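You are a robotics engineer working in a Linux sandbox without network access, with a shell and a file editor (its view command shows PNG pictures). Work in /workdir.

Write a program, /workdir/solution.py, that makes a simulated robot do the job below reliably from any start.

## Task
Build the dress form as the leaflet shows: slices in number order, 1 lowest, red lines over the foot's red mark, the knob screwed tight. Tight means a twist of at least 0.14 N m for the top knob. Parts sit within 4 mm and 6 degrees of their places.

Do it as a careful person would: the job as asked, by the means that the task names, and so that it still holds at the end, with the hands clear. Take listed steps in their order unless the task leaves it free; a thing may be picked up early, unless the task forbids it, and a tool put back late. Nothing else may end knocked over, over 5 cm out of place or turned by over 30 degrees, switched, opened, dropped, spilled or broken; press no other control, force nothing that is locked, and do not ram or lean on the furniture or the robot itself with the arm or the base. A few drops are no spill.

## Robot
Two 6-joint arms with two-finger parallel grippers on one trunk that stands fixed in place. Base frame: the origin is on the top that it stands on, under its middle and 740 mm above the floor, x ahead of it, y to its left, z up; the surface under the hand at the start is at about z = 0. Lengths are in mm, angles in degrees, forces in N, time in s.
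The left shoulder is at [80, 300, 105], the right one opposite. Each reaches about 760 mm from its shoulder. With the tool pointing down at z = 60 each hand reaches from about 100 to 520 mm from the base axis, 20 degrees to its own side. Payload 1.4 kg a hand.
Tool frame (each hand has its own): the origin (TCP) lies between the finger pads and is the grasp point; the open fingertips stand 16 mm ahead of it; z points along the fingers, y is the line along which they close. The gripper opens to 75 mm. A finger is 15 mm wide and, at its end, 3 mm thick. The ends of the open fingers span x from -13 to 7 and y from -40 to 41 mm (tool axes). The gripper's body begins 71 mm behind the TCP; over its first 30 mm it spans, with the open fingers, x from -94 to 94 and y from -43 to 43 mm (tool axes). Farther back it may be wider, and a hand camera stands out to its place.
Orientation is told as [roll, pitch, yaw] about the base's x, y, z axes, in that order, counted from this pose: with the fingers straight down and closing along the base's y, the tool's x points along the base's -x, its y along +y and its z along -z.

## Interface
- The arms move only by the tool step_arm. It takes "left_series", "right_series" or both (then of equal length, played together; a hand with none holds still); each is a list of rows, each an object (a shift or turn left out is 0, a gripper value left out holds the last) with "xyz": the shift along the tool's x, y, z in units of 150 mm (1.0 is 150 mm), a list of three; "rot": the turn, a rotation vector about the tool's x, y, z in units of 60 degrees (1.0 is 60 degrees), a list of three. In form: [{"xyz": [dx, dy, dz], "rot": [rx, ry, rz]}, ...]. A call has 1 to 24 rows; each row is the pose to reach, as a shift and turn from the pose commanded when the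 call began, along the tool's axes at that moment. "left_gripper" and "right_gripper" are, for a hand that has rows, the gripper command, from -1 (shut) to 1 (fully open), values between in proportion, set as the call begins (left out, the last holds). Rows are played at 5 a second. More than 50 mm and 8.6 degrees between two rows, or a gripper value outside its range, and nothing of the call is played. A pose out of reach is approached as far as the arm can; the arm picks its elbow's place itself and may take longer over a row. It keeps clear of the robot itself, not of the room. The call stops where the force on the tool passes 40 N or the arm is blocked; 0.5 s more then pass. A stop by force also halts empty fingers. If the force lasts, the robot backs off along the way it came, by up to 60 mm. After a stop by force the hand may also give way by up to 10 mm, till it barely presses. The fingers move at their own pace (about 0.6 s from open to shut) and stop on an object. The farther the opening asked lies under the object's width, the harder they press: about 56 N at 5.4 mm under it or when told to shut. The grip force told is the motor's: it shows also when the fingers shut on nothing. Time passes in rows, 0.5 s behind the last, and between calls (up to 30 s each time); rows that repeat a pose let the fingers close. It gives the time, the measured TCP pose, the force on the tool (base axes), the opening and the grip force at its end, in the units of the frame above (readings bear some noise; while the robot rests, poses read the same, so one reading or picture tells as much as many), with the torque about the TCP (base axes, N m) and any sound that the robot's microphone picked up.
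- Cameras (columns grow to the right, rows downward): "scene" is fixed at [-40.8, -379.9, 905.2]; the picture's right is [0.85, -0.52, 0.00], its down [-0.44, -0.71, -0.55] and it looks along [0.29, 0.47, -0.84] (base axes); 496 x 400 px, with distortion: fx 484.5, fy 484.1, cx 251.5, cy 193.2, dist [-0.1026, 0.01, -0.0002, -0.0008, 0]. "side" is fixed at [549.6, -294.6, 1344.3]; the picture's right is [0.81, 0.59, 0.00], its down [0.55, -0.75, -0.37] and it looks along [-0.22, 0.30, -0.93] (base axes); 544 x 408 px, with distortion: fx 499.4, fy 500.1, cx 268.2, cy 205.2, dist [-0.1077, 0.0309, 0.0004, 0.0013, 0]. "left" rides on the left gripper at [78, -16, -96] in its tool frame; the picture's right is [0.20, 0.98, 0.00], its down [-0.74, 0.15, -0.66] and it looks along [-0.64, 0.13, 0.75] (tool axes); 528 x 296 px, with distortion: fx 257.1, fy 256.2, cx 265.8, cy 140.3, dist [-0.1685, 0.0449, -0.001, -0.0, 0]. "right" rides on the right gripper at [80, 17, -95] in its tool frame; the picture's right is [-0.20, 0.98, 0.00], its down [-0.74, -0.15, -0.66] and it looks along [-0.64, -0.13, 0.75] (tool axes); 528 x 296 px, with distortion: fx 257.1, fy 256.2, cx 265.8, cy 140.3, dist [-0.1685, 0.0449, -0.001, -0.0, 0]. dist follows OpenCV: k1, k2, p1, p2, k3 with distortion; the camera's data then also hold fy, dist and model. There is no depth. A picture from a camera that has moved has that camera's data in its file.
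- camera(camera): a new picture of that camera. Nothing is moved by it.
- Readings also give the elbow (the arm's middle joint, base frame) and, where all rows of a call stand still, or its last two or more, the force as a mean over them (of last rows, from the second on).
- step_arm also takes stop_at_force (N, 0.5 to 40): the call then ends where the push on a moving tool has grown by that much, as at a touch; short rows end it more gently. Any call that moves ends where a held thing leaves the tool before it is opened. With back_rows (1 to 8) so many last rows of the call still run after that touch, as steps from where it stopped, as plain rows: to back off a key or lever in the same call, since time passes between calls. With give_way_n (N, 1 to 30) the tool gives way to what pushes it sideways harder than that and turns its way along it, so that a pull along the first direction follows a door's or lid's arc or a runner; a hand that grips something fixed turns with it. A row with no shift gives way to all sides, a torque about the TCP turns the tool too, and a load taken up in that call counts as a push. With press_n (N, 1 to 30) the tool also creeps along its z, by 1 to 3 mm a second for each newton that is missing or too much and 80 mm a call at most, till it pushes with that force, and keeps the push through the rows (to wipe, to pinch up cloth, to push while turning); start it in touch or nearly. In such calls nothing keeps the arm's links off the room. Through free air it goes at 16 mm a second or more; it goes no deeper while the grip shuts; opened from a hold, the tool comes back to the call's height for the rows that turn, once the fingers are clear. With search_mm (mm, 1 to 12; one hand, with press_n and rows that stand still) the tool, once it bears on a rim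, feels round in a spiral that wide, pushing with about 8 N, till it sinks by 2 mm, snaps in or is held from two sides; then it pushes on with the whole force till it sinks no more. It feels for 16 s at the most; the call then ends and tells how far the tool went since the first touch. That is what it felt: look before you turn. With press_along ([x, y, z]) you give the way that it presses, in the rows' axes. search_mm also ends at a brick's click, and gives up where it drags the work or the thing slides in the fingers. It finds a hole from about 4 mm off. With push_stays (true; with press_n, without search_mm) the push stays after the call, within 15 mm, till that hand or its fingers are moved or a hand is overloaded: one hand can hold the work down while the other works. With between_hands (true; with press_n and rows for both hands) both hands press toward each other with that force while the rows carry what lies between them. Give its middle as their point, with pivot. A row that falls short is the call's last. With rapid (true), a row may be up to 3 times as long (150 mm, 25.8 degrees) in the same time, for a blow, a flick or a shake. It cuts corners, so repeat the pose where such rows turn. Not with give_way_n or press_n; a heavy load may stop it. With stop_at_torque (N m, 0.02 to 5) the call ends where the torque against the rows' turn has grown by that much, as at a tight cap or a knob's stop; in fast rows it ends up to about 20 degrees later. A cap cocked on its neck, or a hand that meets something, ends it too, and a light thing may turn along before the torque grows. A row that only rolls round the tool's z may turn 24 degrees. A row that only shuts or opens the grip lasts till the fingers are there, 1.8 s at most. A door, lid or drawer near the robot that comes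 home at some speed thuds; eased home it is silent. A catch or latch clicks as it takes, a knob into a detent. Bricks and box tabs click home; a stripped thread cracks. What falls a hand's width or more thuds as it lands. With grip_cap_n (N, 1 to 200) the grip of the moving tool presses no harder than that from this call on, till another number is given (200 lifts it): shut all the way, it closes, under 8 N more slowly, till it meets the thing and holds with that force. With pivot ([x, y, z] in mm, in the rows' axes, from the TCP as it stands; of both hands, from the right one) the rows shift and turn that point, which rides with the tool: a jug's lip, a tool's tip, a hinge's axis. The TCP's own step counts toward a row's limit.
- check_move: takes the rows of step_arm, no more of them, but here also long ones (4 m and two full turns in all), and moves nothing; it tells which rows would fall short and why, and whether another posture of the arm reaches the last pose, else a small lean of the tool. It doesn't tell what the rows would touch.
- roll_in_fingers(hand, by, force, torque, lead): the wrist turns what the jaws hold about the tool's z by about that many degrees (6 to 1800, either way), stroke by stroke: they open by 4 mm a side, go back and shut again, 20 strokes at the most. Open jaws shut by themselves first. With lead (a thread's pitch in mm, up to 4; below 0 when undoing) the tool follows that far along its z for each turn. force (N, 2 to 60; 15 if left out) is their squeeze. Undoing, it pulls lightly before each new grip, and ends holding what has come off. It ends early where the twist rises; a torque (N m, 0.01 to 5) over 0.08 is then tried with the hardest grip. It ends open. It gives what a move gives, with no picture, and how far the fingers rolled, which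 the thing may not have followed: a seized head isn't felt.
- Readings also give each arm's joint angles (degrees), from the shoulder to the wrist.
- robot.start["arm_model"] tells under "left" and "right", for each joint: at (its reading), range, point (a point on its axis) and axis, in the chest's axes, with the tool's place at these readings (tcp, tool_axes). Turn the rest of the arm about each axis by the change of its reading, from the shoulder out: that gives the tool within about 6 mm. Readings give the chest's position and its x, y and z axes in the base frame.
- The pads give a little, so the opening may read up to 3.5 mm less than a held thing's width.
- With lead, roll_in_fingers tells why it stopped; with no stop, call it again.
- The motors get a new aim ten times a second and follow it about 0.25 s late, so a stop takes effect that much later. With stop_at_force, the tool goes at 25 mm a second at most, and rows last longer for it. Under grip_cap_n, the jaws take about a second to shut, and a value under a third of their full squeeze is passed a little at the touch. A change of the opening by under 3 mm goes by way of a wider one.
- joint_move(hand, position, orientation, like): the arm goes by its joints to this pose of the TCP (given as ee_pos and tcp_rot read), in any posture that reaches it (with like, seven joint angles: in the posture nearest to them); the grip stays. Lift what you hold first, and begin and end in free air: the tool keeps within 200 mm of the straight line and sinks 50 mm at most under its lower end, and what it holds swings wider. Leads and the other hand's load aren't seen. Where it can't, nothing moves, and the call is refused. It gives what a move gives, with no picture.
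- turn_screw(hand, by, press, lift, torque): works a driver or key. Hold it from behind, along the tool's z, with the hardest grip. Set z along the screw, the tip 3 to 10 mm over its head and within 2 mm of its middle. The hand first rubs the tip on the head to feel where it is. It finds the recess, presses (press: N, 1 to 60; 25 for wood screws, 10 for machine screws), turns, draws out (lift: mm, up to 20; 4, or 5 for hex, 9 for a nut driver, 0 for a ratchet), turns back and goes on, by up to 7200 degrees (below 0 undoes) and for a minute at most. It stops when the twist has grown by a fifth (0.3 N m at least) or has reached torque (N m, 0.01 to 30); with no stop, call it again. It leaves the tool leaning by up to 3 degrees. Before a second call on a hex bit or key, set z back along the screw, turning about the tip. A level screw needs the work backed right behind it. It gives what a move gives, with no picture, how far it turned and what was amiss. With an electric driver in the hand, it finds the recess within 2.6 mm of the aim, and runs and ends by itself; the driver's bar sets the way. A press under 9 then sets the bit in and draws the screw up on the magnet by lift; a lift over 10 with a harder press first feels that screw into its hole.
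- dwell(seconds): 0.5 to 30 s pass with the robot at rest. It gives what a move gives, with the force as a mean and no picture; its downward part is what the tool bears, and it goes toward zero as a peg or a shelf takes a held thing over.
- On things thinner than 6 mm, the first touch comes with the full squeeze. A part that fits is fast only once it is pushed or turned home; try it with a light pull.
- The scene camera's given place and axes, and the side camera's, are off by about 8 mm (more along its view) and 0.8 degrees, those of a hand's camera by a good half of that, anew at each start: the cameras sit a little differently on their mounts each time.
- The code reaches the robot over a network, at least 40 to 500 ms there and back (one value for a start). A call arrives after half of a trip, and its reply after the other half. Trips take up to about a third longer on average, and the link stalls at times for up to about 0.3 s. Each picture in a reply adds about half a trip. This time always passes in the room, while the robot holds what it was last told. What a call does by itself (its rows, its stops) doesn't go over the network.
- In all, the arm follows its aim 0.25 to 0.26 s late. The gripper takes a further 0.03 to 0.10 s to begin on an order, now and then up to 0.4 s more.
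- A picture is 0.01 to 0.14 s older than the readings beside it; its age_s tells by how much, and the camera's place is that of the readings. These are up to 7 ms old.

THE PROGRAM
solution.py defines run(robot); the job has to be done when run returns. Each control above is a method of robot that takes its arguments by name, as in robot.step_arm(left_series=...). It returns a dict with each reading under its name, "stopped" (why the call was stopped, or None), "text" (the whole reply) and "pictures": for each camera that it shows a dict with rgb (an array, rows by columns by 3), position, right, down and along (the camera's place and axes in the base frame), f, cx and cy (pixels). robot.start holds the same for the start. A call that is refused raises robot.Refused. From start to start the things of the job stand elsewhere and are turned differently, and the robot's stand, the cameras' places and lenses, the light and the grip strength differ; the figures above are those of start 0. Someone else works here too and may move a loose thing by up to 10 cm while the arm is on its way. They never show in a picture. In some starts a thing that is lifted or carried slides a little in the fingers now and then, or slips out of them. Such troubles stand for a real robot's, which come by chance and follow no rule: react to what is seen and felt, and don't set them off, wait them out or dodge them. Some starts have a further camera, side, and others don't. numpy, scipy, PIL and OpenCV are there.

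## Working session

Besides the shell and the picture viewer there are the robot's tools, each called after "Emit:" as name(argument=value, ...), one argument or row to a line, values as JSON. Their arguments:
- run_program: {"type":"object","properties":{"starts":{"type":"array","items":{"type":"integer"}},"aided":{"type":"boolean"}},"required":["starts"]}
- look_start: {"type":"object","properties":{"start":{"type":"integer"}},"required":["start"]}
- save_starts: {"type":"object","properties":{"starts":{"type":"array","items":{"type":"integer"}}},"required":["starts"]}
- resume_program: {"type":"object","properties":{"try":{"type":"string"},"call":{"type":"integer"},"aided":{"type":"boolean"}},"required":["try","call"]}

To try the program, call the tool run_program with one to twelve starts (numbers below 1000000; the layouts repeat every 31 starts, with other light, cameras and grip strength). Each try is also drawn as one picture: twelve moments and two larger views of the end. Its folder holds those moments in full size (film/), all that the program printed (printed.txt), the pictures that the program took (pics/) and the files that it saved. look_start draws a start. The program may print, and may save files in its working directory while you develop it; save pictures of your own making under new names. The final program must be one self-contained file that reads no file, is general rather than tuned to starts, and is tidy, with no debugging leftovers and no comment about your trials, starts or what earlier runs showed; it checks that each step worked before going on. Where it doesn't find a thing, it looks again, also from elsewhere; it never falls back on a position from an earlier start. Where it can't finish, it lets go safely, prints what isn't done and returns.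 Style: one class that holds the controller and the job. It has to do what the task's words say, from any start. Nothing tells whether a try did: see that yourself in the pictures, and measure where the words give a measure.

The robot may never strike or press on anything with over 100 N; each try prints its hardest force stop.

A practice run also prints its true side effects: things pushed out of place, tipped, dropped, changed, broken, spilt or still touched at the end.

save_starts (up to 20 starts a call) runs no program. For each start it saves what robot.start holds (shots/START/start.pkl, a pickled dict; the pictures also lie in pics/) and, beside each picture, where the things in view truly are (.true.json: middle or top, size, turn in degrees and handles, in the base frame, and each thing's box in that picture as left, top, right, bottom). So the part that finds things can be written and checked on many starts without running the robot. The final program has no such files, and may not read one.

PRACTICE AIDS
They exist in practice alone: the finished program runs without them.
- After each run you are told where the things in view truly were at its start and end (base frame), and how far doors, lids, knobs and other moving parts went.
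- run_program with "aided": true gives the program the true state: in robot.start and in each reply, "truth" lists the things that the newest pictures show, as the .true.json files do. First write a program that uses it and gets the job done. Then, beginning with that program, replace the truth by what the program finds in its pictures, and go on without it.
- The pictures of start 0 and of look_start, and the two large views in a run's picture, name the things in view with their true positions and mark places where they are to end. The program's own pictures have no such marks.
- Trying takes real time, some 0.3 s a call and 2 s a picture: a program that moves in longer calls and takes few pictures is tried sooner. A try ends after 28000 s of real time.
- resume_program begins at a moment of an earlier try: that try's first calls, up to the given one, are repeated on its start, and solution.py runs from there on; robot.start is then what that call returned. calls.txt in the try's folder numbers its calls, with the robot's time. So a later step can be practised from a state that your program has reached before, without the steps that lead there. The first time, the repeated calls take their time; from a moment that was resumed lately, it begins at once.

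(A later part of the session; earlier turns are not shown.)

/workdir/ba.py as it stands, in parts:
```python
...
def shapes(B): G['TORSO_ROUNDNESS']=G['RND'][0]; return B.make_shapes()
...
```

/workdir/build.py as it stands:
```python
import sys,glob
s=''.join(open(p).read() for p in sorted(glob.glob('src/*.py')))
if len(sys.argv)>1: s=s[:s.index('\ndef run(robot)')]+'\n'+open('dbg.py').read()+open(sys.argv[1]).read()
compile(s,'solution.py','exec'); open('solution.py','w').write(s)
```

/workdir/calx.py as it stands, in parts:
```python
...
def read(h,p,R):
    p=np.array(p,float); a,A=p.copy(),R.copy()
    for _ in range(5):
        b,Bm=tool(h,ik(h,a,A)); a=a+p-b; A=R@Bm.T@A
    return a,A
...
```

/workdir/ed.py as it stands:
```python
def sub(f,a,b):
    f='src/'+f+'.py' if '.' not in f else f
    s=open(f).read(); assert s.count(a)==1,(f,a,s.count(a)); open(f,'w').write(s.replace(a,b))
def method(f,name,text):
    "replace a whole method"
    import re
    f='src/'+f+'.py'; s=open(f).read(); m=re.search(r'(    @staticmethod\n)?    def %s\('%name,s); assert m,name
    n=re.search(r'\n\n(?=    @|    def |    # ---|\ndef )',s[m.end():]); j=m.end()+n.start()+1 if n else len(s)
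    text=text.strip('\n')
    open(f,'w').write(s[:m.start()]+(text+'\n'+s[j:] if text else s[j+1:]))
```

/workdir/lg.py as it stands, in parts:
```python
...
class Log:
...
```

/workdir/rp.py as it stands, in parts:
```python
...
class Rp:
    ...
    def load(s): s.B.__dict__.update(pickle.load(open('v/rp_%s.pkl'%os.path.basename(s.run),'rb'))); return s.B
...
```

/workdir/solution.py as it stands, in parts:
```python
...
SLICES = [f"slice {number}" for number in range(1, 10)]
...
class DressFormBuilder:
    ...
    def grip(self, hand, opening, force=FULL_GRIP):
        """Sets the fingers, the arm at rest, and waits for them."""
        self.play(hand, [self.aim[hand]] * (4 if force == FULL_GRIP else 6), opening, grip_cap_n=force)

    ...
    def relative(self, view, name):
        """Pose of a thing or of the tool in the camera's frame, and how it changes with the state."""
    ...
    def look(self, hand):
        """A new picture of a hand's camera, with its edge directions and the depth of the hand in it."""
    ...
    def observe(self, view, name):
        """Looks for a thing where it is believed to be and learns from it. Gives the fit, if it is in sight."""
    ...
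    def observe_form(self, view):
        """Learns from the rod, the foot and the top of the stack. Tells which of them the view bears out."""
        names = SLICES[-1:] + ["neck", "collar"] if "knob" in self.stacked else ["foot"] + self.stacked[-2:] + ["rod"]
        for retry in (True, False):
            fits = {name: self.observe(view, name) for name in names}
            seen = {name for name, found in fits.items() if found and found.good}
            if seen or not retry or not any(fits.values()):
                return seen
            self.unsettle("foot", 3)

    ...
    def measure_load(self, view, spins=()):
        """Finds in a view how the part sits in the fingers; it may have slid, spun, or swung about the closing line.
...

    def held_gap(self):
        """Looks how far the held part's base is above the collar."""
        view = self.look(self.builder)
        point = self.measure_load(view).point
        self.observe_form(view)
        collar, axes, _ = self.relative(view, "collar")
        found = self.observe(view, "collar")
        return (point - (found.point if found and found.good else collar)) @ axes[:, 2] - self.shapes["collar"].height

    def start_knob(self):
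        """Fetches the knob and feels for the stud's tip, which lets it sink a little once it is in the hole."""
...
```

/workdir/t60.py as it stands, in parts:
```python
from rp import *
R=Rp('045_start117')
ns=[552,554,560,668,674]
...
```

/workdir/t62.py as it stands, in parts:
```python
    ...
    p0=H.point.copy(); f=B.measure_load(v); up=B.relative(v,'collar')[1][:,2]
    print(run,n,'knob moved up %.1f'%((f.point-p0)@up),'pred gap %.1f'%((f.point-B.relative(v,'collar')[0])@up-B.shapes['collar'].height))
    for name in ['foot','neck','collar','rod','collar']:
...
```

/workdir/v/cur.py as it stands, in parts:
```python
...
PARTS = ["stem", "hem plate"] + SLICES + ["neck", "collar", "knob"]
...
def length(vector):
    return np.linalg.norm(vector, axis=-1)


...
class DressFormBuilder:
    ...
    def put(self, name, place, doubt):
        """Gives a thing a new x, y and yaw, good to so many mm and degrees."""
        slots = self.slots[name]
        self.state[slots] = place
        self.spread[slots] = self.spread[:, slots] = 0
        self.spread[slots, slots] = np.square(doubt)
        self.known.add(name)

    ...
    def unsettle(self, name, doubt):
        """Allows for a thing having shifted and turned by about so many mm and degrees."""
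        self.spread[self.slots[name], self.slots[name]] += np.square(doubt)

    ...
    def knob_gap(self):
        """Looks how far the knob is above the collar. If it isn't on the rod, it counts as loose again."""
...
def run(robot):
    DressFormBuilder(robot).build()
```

View /workdir/v/a.png

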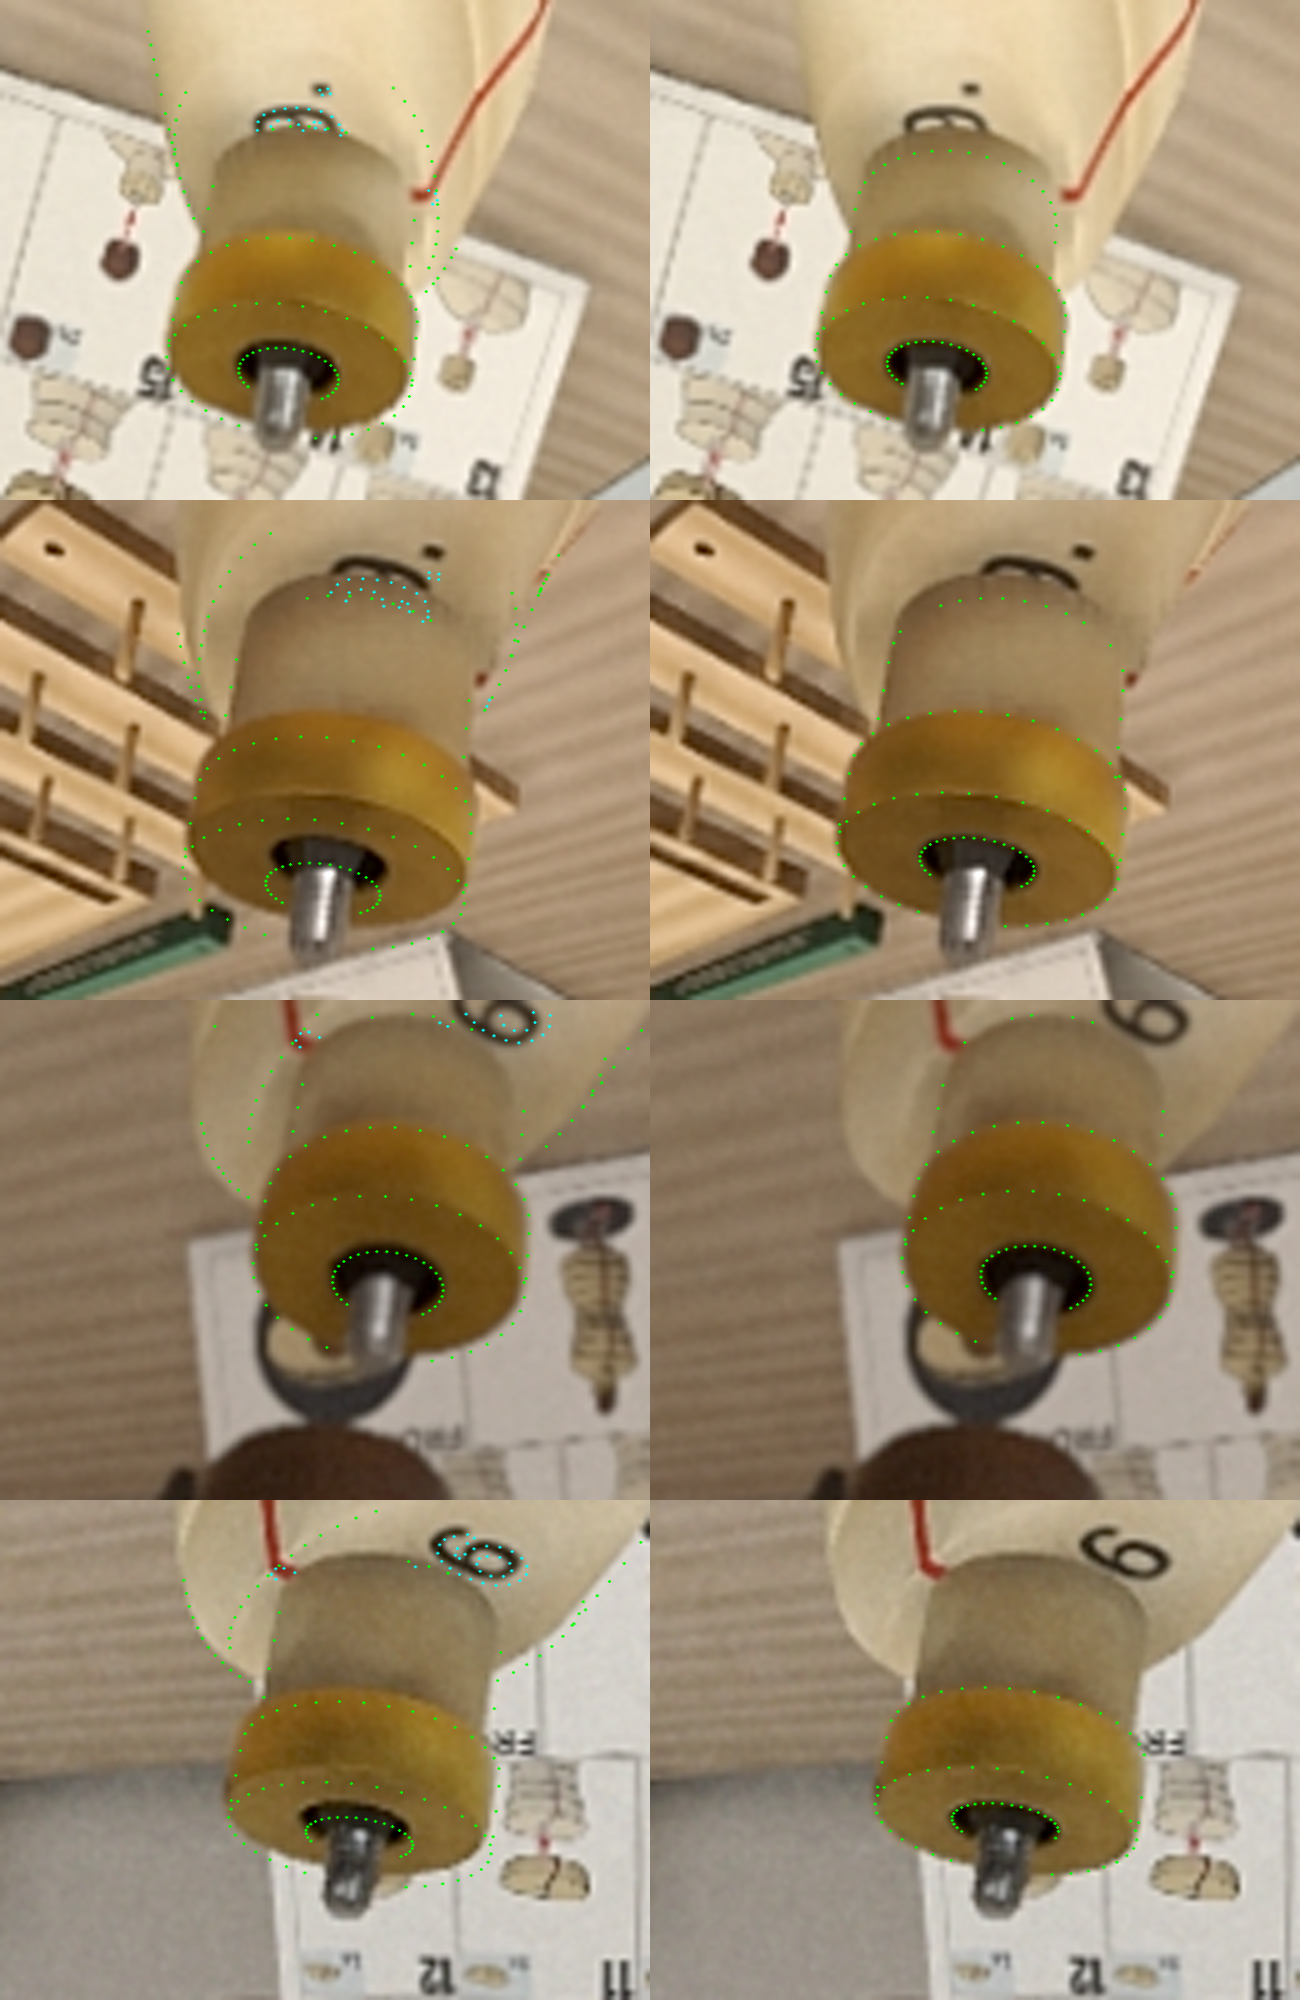

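```bash
cd /workdir; cat ed.py; python3 - <<'E'
from ed import *
sub('g_job','''        names = SLICES[-1:] + ["neck", "collar"] if "knob" in self.stacked else ["foot"] + self.stacked[-2:] + ["rod"]
''','''        # The collar's lower edge would be taken for the neck's rim, which it hides.
        top = ["collar", SLICES[-1]] if "collar" in self.stacked else self.stacked[-2:]
        names = top if "knob" in self.stacked else ["foot"] + top + ["rod"]
''')
method('g_job','held_gap','''    def held_gap(self):
        """Looks how far the held part's base is above the collar. The stud can only have pushed it up in the grip."""
        view, before = self.look(self.builder), self.held[self.builder].point
        points = np.array([before, self.measure_load(view).point])
        self.observe_form(view)
        collar, axes, _ = self.relative(view, "collar")
        found = self.observe(view, "collar")
        points -= found.point if found and found.score * found.agreement > 0.3 else collar
        return max(points @ axes[:, 2]) - self.shapes["collar"].height
''')
E
python3 build.py; awk 'length>120' solution.py; sed -n '/def held_gap/,/def knob_gap/p' solution.py; head -12 dev.py
```

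```text
def sub(f,a,b):
    f='src/'+f+'.py' if '.' not in f else f
    s=open(f).read(); assert s.count(a)==1,(f,a,s.count(a)); open(f,'w').write(s.replace(a,b))
def method(f,name,text):
    "replace a whole method"
    import re
    f='src/'+f+'.py'; s=open(f).read(); m=re.search(r'(    @staticmethod\n)?    def %s\('%name,s); assert m,name
    n=re.search(r'\n\n(?=    @|    def |    # ---|\ndef )',s[m.end():]); j=m.end()+n.start()+1 if n else len(s)
    text=text.strip('\n')
    open(f,'w').write(s[:m.start()]+(text+'\n'+s[j:] if text else s[j+1:]))
    def held_gap(self):
        """Looks how far the held part's base is above the collar. The stud can only have pushed it up in the grip."""
        view, before = self.look(self.builder), self.held[self.builder].point
        points = np.array([before, self.measure_load(view).point])
        self.observe_form(view)
        collar, axes, _ = self.relative(view, "collar")
        found = self.observe(view, "collar")
        points -= found.point if found and found.score * found.agreement > 0.3 else collar
        return max(points @ axes[:, 2]) - self.shapes["collar"].height

    def start_knob(self):
        """Fetches the knob and feels for the stud's tip, which lets it sink a little once it is in the hole."""
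        hand, wanted = self.builder, KNOB_STARTED
        self.fetch("knob")
        self.aim_at_rod()
        for offset in ROD_TRIES:
            self.hover(ROD_TOP + 3, offset)
            self.lower(ROD_TOP - 6, offset)
            for radius in (3, 5):
                self.wiggle(ROD_TOP, radius, radius - 1)
                gap = self.held_gap()
                if gap < wanted:
                    self.slide(hand, self.pose(hand)[0], lag=1.5)
                    self.stacked.append("knob")
                    return self.let_go(hand)
                wanted = np.clip(gap - 2, wanted, KNOB_STARTED + 0.7)
            self.lift_off()
        raise Trouble("the knob does not go on the stud")

    def knob_gap(self):
"offline harness: replays logged pictures through the real class"
import os; os.environ["OMP_NUM_THREADS"]=os.environ["OPENBLAS_NUM_THREADS"]="1"
import glob,pickle,numpy as np,cv2,time,sys
from lay import truth
np.set_printoptions(precision=2,suppress=True,linewidth=200)
open("v/cur.py","w").write("".join(open(p).read() for p in sorted(glob.glob("src/*.py")))); exec(compile(open("v/cur.py").read(),"v/cur.py","exec")); cv2.setNumThreads(1)
NM={'dress form foot':'foot','turned stem':'stem','hem plate':'hem plate','pale neck':'neck','brass collar':'collar','top knob':'knob'}
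NM.update({f'number {w} slice':f'slice {i+1}' for i,w in enumerate('one two three four five six seven eight nine'.split())})
def tplaces(i,T=None):
    out={}
    for n,t in (T or truth(i%31)).items():
        if n not in NM: continue
```

```bash
cd /workdir; cat > t64.py <<'E'
from lg import *
def one(run):
    L=Log(run); B=L.B; out=[]
    ks=[k for k,e in L.L.items() if e['held'][e['hand']] and e['held'][e['hand']].name=='knob']
    n0=max(k for k in ks if L.L[k]['by'] in('lift','pick')); held=None; kg=0
    look=B.look
    for n,e in L.L.items():
        if n<n0: continue
        B.look=look; v=L.view(n,n==n0); h=B.builder=v.hand; B.look=lambda hand:v; T=e['truth']
        if n==n0:
            held=B.held[h]; held.rest=SimpleNamespace(point=held.point,axes=held.axes); held.clarity=.5; B.measure_load(v); continue
        if e['held'][h]:
            B.held[h]=held; v=look(h)
        by=e['by']
        if by=='lift_off': B.unsettle('foot',1.5)
        if by in('aim_at_rod','lift_off'): B.measure_load(v); s=B.observe_form(v); out.append('%s[%s]'%(by[:3],''.join(sorted(x[0] for x in s))))
        elif by=='held_gap':
            B.unsettle('foot',1); p=held.point; g=B.held_gap(); out.append('G %.1f/%.0f%s'%(g,T['knob']['centre'][2]-T['collar']['centre'][2]-18,' JUMP' if length(p-held.point)>4 else ''))
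        elif by=='knob_gap':
            B.back_off=lambda h:0
            try: g=B.knob_gap()
            except Trouble: g=-99
            out.append('k%.1f/%.0f'%(g,T['knob']['centre'][2]-254.5))
    return run[5:]+' '+' '.join(out)
if __name__=='__main__':
    from multiprocessing import Pool
    runs=[r for r in sorted(glob.glob('runs/0[234]*')) if os.path.exists(r+'/detail.txt') and 'heldgap' in open(r+'/detail.txt').read() and '022' not in r]
    with Pool(2) as p:
        for o in p.imap(one,runs): print(o)
E
time python3 t64.py
```

```text
028_start12 aim[cs] G 10.1/10 G 7.1/7 JUMP k6.9/6 k7.0/6 k6.8/6 k6.7/6 k6.4/6 k6.1/6 k6.0/4 k5.7/4 k5.5/4 k5.3/4 k5.0/4 k4.7/4 k4.7/4 k4.4/4 k4.1/2 k4.0/2 k3.8/2 k3.4/2 k3.3/2 k3.0/2 k2.9/2 k2.9/2 k2.4/2 k2.2/0 k1.8/0 k2.0/0 k1.9/0
028_start33 aim[c] aim[cs] aim[cs] G 7.0/7 k7.0/6 k7.0/6 k6.8/6 k6.7/6 k6.5/6 k6.3/6 k6.2/4 k5.7/4 k5.6/4 k5.4/4 k5.2/4 k4.7/4 k4.6/4 k4.3/4 k4.1/4 k4.0/2 k3.8/2 k3.5/2 k3.3/2 k3.0/2 k2.9/2 k2.6/2 k2.3/2 k2.1/0 k2.0/0 k-0.6/0 k1.5/0 k1.0/0
028_start40 aim[cs] aim[crs] G 7.0/7 k7.4/6 k6.9/6 k6.8/6 k6.4/6 k6.5/6 k6.2/6 k5.7/4 k5.8/4 k5.4/4 k5.3/4 k5.3/4 k5.0/4 k4.7/4 k4.1/4 k4.2/4 k3.9/2 k3.6/2 k3.6/2 k3.2/2 k3.2/2 k2.5/2 k2.8/2 k2.5/2 k2.1/2 k1.9/2 k1.7/0 k1.5/0 k1.1/0 k1.2/0
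028_start42 aim[crs] aim[crs] aim[crs] G 8.1/7 k7.2/6 k7.0/6 k6.9/6 k6.7/6 k6.5/6 k6.4/6 k6.1/4 k5.8/4 k5.8/4 k5.5/4 k5.2/4 k5.1/4 k4.9/4 k4.5/4 k4.4/2 k4.2/2 k3.9/2 k3.8/2 k3.8/2 k3.4/2 k3.2/2 k3.1/2 k2.8/2 k2.5/0 k2.3/0 k2.2/0 k1.5/0 k0.6/0
028_start44 aim[cs] G 7.3/7 k6.7/6 k6.8/6 k6.8/6 k6.2/6 k6.0/6 k6.2/6 k5.6/4 k5.6/4 k5.4/4 k5.3/4 k5.0/4 k4.9/4 k4.7/4 k4.5/4 k4.3/4 k4.0/2 k3.8/2 k3.7/2 k3.4/2 k3.2/2 k2.9/2 k2.7/2 k2.5/2 k2.3/0 k2.1/0 k2.0/0 k1.3/0 k0.9/0
028_start46 aim[cs] G 7.3/7 k7.3/6 k6.9/6 k6.8/6 k6.6/6 k6.3/6 k6.0/6 k6.0/4 k5.7/4 k5.6/4 k5.4/4 k5.1/4 k4.9/4 k4.6/4 k4.5/4 k4.0/4 k4.0/2 k4.0/2 k3.4/2 k3.3/2 k3.2/2 k2.8/2 k2.4/2 k2.5/2 k2.1/0 k2.0/0 k1.7/0 k1.4/0
028_start47 aim[cs] aim[cs] G 7.2/7 k6.8/6 k6.8/6 k6.8/6 k6.6/6 k6.2/6 k6.1/6 k5.6/4 k5.5/4 k5.3/4 k5.3/4 k4.9/4 k4.5/4 k4.5/4 k4.2/4 k3.9/4 k3.6/2 k3.5/2 k3.3/2 k2.9/2 k3.0/2 k2.8/2 k2.5/2 k2.1/2 k2.0/0 k1.6/0 k1.5/0 k1.3/0 k0.2/0
028_start49 aim[cs] aim[c] G 7.4/7 k7.6/6 k6.8/6 k6.5/6 k6.5/6 k6.1/6 k5.9/6 k5.7/4 k5.4/4 k5.4/4 k5.1/4 k4.8/4 k4.9/4 k4.5/4 k4.4/4 k4.0/4 k3.6/2 k3.6/2 k3.5/2 k3.0/2 k3.0/2 k2.6/2 k2.6/2 k2.2/2 k1.8/0 k1.8/0 k1.6/0 k1.3/0 k0.8/0
028_start51 aim[cs] G 7.1/7 k6.9/6 k6.9/6 k6.6/6 k6.4/6 k6.1/6 k5.9/6 k5.7/4 k5.6/4 k5.2/4 k5.1/4 k5.0/4 k4.6/4 k4.3/4 k4.3/4 k3.9/4 k3.6/2 k3.5/2 k3.5/2 k3.0/2 k2.7/2 k2.5/2 k2.0/2 k2.1/2 k1.8/0 k1.6/0 k1.5/0 k1.4/0 k-0.0/0
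034_start32 aim[cs] G 8.0/7 k6.9/6 k7.1/6 k6.8/6 k6.7/6 k6.4/6 k6.2/6 k6.0/4 k5.9/4 k5.5/4 k5.2/4 k5.1/4 k4.9/4 k4.6/4 k4.4/4 k4.2/4 k3.9/2 k3.7/2 k3.6/2 k3.4/2 k3.2/2 k2.7/2 k2.6/2 k2.4/2 k2.3/0 k2.0/0 k1.7/0 k1.5/0 k1.0/0
034_start34 aim[crs] aim[crs] G 7.2/7 k6.8/6 k6.6/6 k6.5/6 k6.3/6 k6.1/6 k5.9/6 k5.7/4 k5.4/4 k5.4/4 k5.0/4 k4.7/4 k4.5/4 k4.3/4 k4.1/4 k3.9/4 k3.6/2 k3.6/2 k3.2/2 k3.0/2 k2.9/2 k2.7/2 k2.6/2 k2.2/2 k1.8/2 k1.8/0 k1.6/0 k1.6/0 k-0.1/0
034_start38 aim[crs] aim[crs] G 7.1/7 k7.1/6 k6.7/6 k6.5/6 k6.7/6 k6.2/6 k6.1/6 k5.9/4 k5.6/4 k5.4/4 k5.3/4 k5.1/4 k4.9/4 k4.4/4 k4.2/4 k4.1/4 k3.7/2 k3.4/2 k3.0/2 k2.7/2 k2.3/2 k2.1/2 k1.7/2 k1.7/2 k1.2/0 k1.2/0 k1.0/0 k0.8/0 k0.8/0
034_start45 aim[cs] G 7.5/7 JUMP k6.9/6 k7.0/6 k6.9/6 k6.6/6 k6.6/6 k6.1/6 k6.1/4 k5.8/4 k5.5/4 k5.4/4 k5.3/4 k4.9/4 k4.7/4 k4.7/4 k4.3/4 k3.9/2 k3.8/2 k3.5/2 k3.4/2 k2.9/2 k3.1/2 k2.7/2 k2.4/2 k2.1/0 k2.0/0 k1.8/0 k1.6/0 k0.9/0
034_start50 aim[cs] G 7.2/7 k6.7/6 k6.6/6 k6.5/6 k6.4/6 k6.1/6 k6.2/6 k5.8/4 k5.4/4 k5.4/4 k5.0/4 k4.8/4 k4.7/4 k4.5/4 k4.1/4 k3.9/4 k3.6/2 k3.4/2 k3.3/2 k3.1/2 k2.9/2 k2.7/2 k2.4/2 k2.1/2 k1.8/0 k1.7/0 k1.6/0 k1.1/0 k1.1/0
034_start52 aim[crs] aim[crs] G 7.3/7 k7.0/6 k6.8/6 k6.7/6 k6.4/6 k6.1/6 k5.9/6 k5.6/4 k5.6/4 k5.2/4 k5.3/4 k5.0/4 k4.9/4 k4.6/4 k4.4/4 k4.2/2 k4.0/2 k3.7/2 k3.4/2 k3.2/2 k3.0/2 k2.7/2 k2.7/2 k2.3/2 k2.1/0 k2.1/0 k1.7/0 k1.7/0
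034_start53 aim[cs] G 7.8/7 k7.0/6 k7.0/6 k6.5/6 k6.6/6 k6.4/6 k6.3/6 k6.0/4 k5.8/4 k5.8/4 k5.3/4 k5.2/4 k4.8/4 k4.9/4 k4.8/4 k4.5/4 k4.0/2 k3.9/2 k3.7/2 k3.6/2 k3.2/2 k3.1/2 k2.8/2 k2.4/2 k2.4/0 k2.4/0 k2.1/0 k1.8/0
034_start56 aim[cs] aim[cs] G 10.7/10 G 10.8/10 lif[cs] G 10.9/10 G 10.8/10 lif[cs] G 10.6/10 G 10.7/10 lif[cs] G 10.8/10 G 10.6/10 lif[cs] G 10.7/10 G 10.7/10 lif[cs] G 10.6/10 JUMP G 10.4/10 lif[cs] G 6.9/7 k6.7/6 k7.0/6 k6.6/6 k6.4/6 k6.4/6 k6.0/6 k5.5/4 k5.4/4 k5.4/4 k5.1/4 k5.1/4 k4.7/4 k4.5/4 k4.0/4 k3.9/4 k3.8/2 k3.5/2 k3.3/2 k3.1/2 k2.8/2 k2.7/2 k2.0/2 k2.0/2 k1.7/0 k1.5/0 k1.4/0 k1.1/0 k1.1/0
034_start58 aim[cs] G 7.1/7 k6.6/6 k6.5/6 k6.5/6 k6.2/6 k6.0/6 k5.8/6 k5.4/4 k5.2/4 k5.2/4 k4.9/4 k4.7/4 k4.5/4 k4.0/4 k3.9/4 k3.7/4 k3.3/2 k3.1/2 k3.0/2 k2.8/2 k2.6/2 k2.4/2 k2.0/2 k1.9/2 k1.6/0 k1.5/0 k1.2/0 k1.0/0 k0.6/0
034_start59 aim[crs] aim[crs] G 7.2/7 k7.1/6 k7.1/6 k7.1/6 k6.8/6 k6.7/6 k6.5/6 k6.2/4 k6.2/4 k5.7/4 k5.6/4 k5.6/4 k5.0/4 k5.0/4 k4.8/4 k4.4/4 k4.2/2 k4.0/2 k3.6/2 k3.4/2 k3.4/2 k2.9/2 k2.9/2 k2.7/2 k2.4/0 k2.2/0 k2.0/0 k1.5/0 k0.4/0
035_start55 aim[cs] G 7.4/7 k6.8/6 k6.6/6 k6.6/6 k6.3/6 k6.2/6 k5.8/6 k5.8/6 k5.5/4 k5.4/4 k5.2/4 k5.0/4 k5.0/4 k4.7/4 k4.5/4 k4.4/4 k4.2/4 k3.9/4 k4.0/2 k3.7/2 k3.6/2 k3.5/2 k3.1/2 k2.8/2 k2.8/2 k2.6/2 k2.3/2 k2.1/2 k2.1/2 k1.7/0 k1.6/0 k1.7/0 k1.3/0 k0.6/0
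035_start57 aim[crs] G 7.2/7 k7.1/6 k7.0/6 k6.9/6 k6.7/6 k6.6/6 k6.2/6 k6.0/4 k6.1/4 k5.5/4 k5.4/4 k5.1/4 k4.9/4 k4.8/4 k4.6/4 k4.4/4 k4.1/2 k3.8/2 k3.6/2 k3.2/2 k3.2/2 k2.9/2 k2.7/2 k2.5/2 k2.2/0 k2.1/0 k1.9/0 k1.6/0 k0.3/0
035_start60 aim[crs] aim[crs] G 7.0/7 k6.7/6 k6.6/6 k6.5/6 k6.5/6 k6.4/6 k6.0/6 k5.9/4 k5.2/4 k5.4/4 k5.1/4 k5.0/4 k4.7/4 k4.5/4 k4.0/4 k4.0/4 k3.6/2 k3.3/2 k2.9/2 k2.5/2 k2.5/2 k2.3/2 k2.1/2 k1.6/2 k1.4/2 k1.0/0 k0.5/0 k0.3/0 k-0.5/0
035_start61 aim[crs] G 7.4/7 k7.1/6 k7.1/6 k6.7/6 k6.5/6 k6.3/6 k6.1/6 k5.9/4 k5.6/4 k5.4/4 k5.4/4 k4.9/4 k4.8/4 k4.6/4 k4.5/4 k4.2/4 k4.0/2 k3.6/2 k3.6/2 k3.2/2 k3.0/2 k2.7/2 k2.9/2 k2.4/2 k2.1/0 k2.4/0 k1.9/0 k1.7/0
035_start72 aim[crs] G 7.2/7 k6.9/6 k6.7/6 k6.5/6 k6.3/6 k6.2/6 k5.9/6 k5.7/4 k5.5/4 k5.2/4 k5.0/4 k4.8/4 k4.4/4 k4.4/4 k4.2/4 k3.9/4 k3.6/2 k3.3/2 k3.3/2 k2.8/2 k2.9/2 k2.5/2 k2.3/2 k2.1/2 k1.9/0 k1.5/0 k1.2/0 k0.9/0
035_start79 aim[cs] aim[crs] G 7.3/7 k7.2/6 k6.9/6 k6.6/6 k6.5/6 k6.4/6 k6.0/6 k5.7/4 k5.7/4 k5.3/4 k5.1/4 k5.1/4 k4.8/4 k4.6/4 k4.3/4 k4.3/4 k3.7/2 k3.5/2 k3.3/2 k3.2/2 k3.2/2 k2.8/2 k2.6/2 k2.5/2 k2.0/0 k1.9/0 k1.7/0 k1.4/0 k0.8/0
035_start81 aim[cs] G 7.3/7 k7.1/6 k6.4/6 k6.4/6 k6.1/6 k6.1/6 k6.1/6 k5.6/4 k5.5/4 k5.2/4 k5.1/4 k4.8/4 k4.5/4 k4.3/4 k4.0/4 k3.9/4 k3.8/2 k3.5/2 k3.1/2 k3.1/2 k2.7/2 k2.6/2 k2.2/2 k2.2/2 k1.6/0 k1.5/0 k1.3/0 k0.9/0 k0.7/0
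037_start104 aim[cs] aim[crs] G 10.5/10 G 10.6/10 lif[cs] G 8.1/7 k7.4/6 k6.9/6 k6.7/6 k6.5/6 k6.3/6 k6.0/6 k5.8/4 k5.8/4 k5.5/4 k5.4/4 k5.0/4 k4.9/4 k4.7/4 k4.4/4 k4.2/4 k4.1/2 k3.8/2 k3.6/2 k3.2/2 k3.1/2 k2.9/2 k2.7/2 k2.4/2 k2.1/0 k1.9/0 k1.9/0 k1.4/0
037_start105 aim[cs] aim[cs] G 7.2/7 k7.3/6 k6.8/6 k6.7/6 k6.7/6 k6.6/6 k6.3/6 k6.3/6 k6.0/6 k5.9/6 k5.4/4 k5.7/4 k5.4/4 k5.3/4 k5.1/4 k5.2/4 k4.9/4 k4.6/4 k4.5/4 k4.4/4 k4.4/4 k4.0/4 k4.2/2 k3.9/2 k3.8/2 k3.7/2 k3.6/2 k3.6/2 k3.4/2 k3.2/2 k3.2/2 k2.9/2 k2.7/2 k2.6/2 k2.5/2 k2.2/0 k2.0/0 k2.1/0 k1.8/0 k1.6/0 k1.0/0
real	1m39.017s
user	3m8.339s
sys	0m2.851s
```

```bash
cd /workdir; cat > t65.py <<'E'
from rp import *
from lg import Log
import copy
L=Log('035_start72'); H0=L.L[556]['held']['left']
def old_form(B,view):
    names=["foot"]+B.stacked[-2:]+["rod"]
    for retry in (True,False):
        fits={n:B.observe(view,n) for n in names}; seen={n for n,f in fits.items() if f and f.good}
        if seen or not retry or not any(fits.values()): return seen
        B.unsettle('foot',3)
for mode in('old','new'):
  for seed in range(3):
    R=Rp('045_start117'); B=R.load(); B.builder='left'; B.random=np.random.default_rng(seed)
    B.put('foot',[175,105,-47],[6,6,3]); B.stacked=PARTS[:-2]; out=[]
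    pre=[n for n in R.N if 520<n<546]
    B.stacked=PARTS[:-1]
    form=(lambda v:old_form(B,v)) if mode=='old' else B.observe_form
    for n in pre[-4:]:
        out.append((n,''.join(x[0] for x in B.observe_form(R.view(n,45)))))
    H=B.held['left']=copy.deepcopy(H0); H.rest=copy.deepcopy(H); H.clarity=.9
    for n in(550,552,554):
        v=R.view(n,24.7); B.measure_load(v); H.rest=copy.deepcopy(H); out.append((n,''.join(x[0] for x in form(v))))
    B.unsettle('foot',1); v=R.view(560,24.7); B.look=lambda h:v
    if mode=='new': g=B.held_gap()
    else:
        p=B.measure_load(v).point; form(v); c,a,_=B.relative(v,'collar'); f=B.observe(v,'collar'); g=(p-(f.point if f and f.good else c))@a[:,2]-9; out.append(f.good)
    print(mode,out,'gap %.1f'%g)
E
python3 t65.py
```

```text
old [(529, 's'), (540, 'cs'), (542, ''), (544, ''), (550, ''), (552, 'c'), (554, 'c'), np.True_] gap 10.7
old [(529, 's'), (540, 'cs'), (542, ''), (544, ''), (550, ''), (552, 'c'), (554, 'nc'), np.True_] gap 10.7
old [(529, 's'), (540, 'cs'), (542, ''), (544, ''), (550, ''), (552, 'c'), (554, 'nc'), np.True_] gap 10.7
new [(529, 's'), (540, 'cs'), (542, ''), (544, ''), (550, ''), (552, 'cs'), (554, 'c')] gap 10.7
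new [(529, 's'), (540, 'cs'), (542, ''), (544, ''), (550, ''), (552, 'cs'), (554, 'c')] gap 10.7
new [(529, 's'), (540, 'cs'), (542, ''), (544, ''), (550, ''), (552, 'cs'), (554, 'c')] gap 10.7
```

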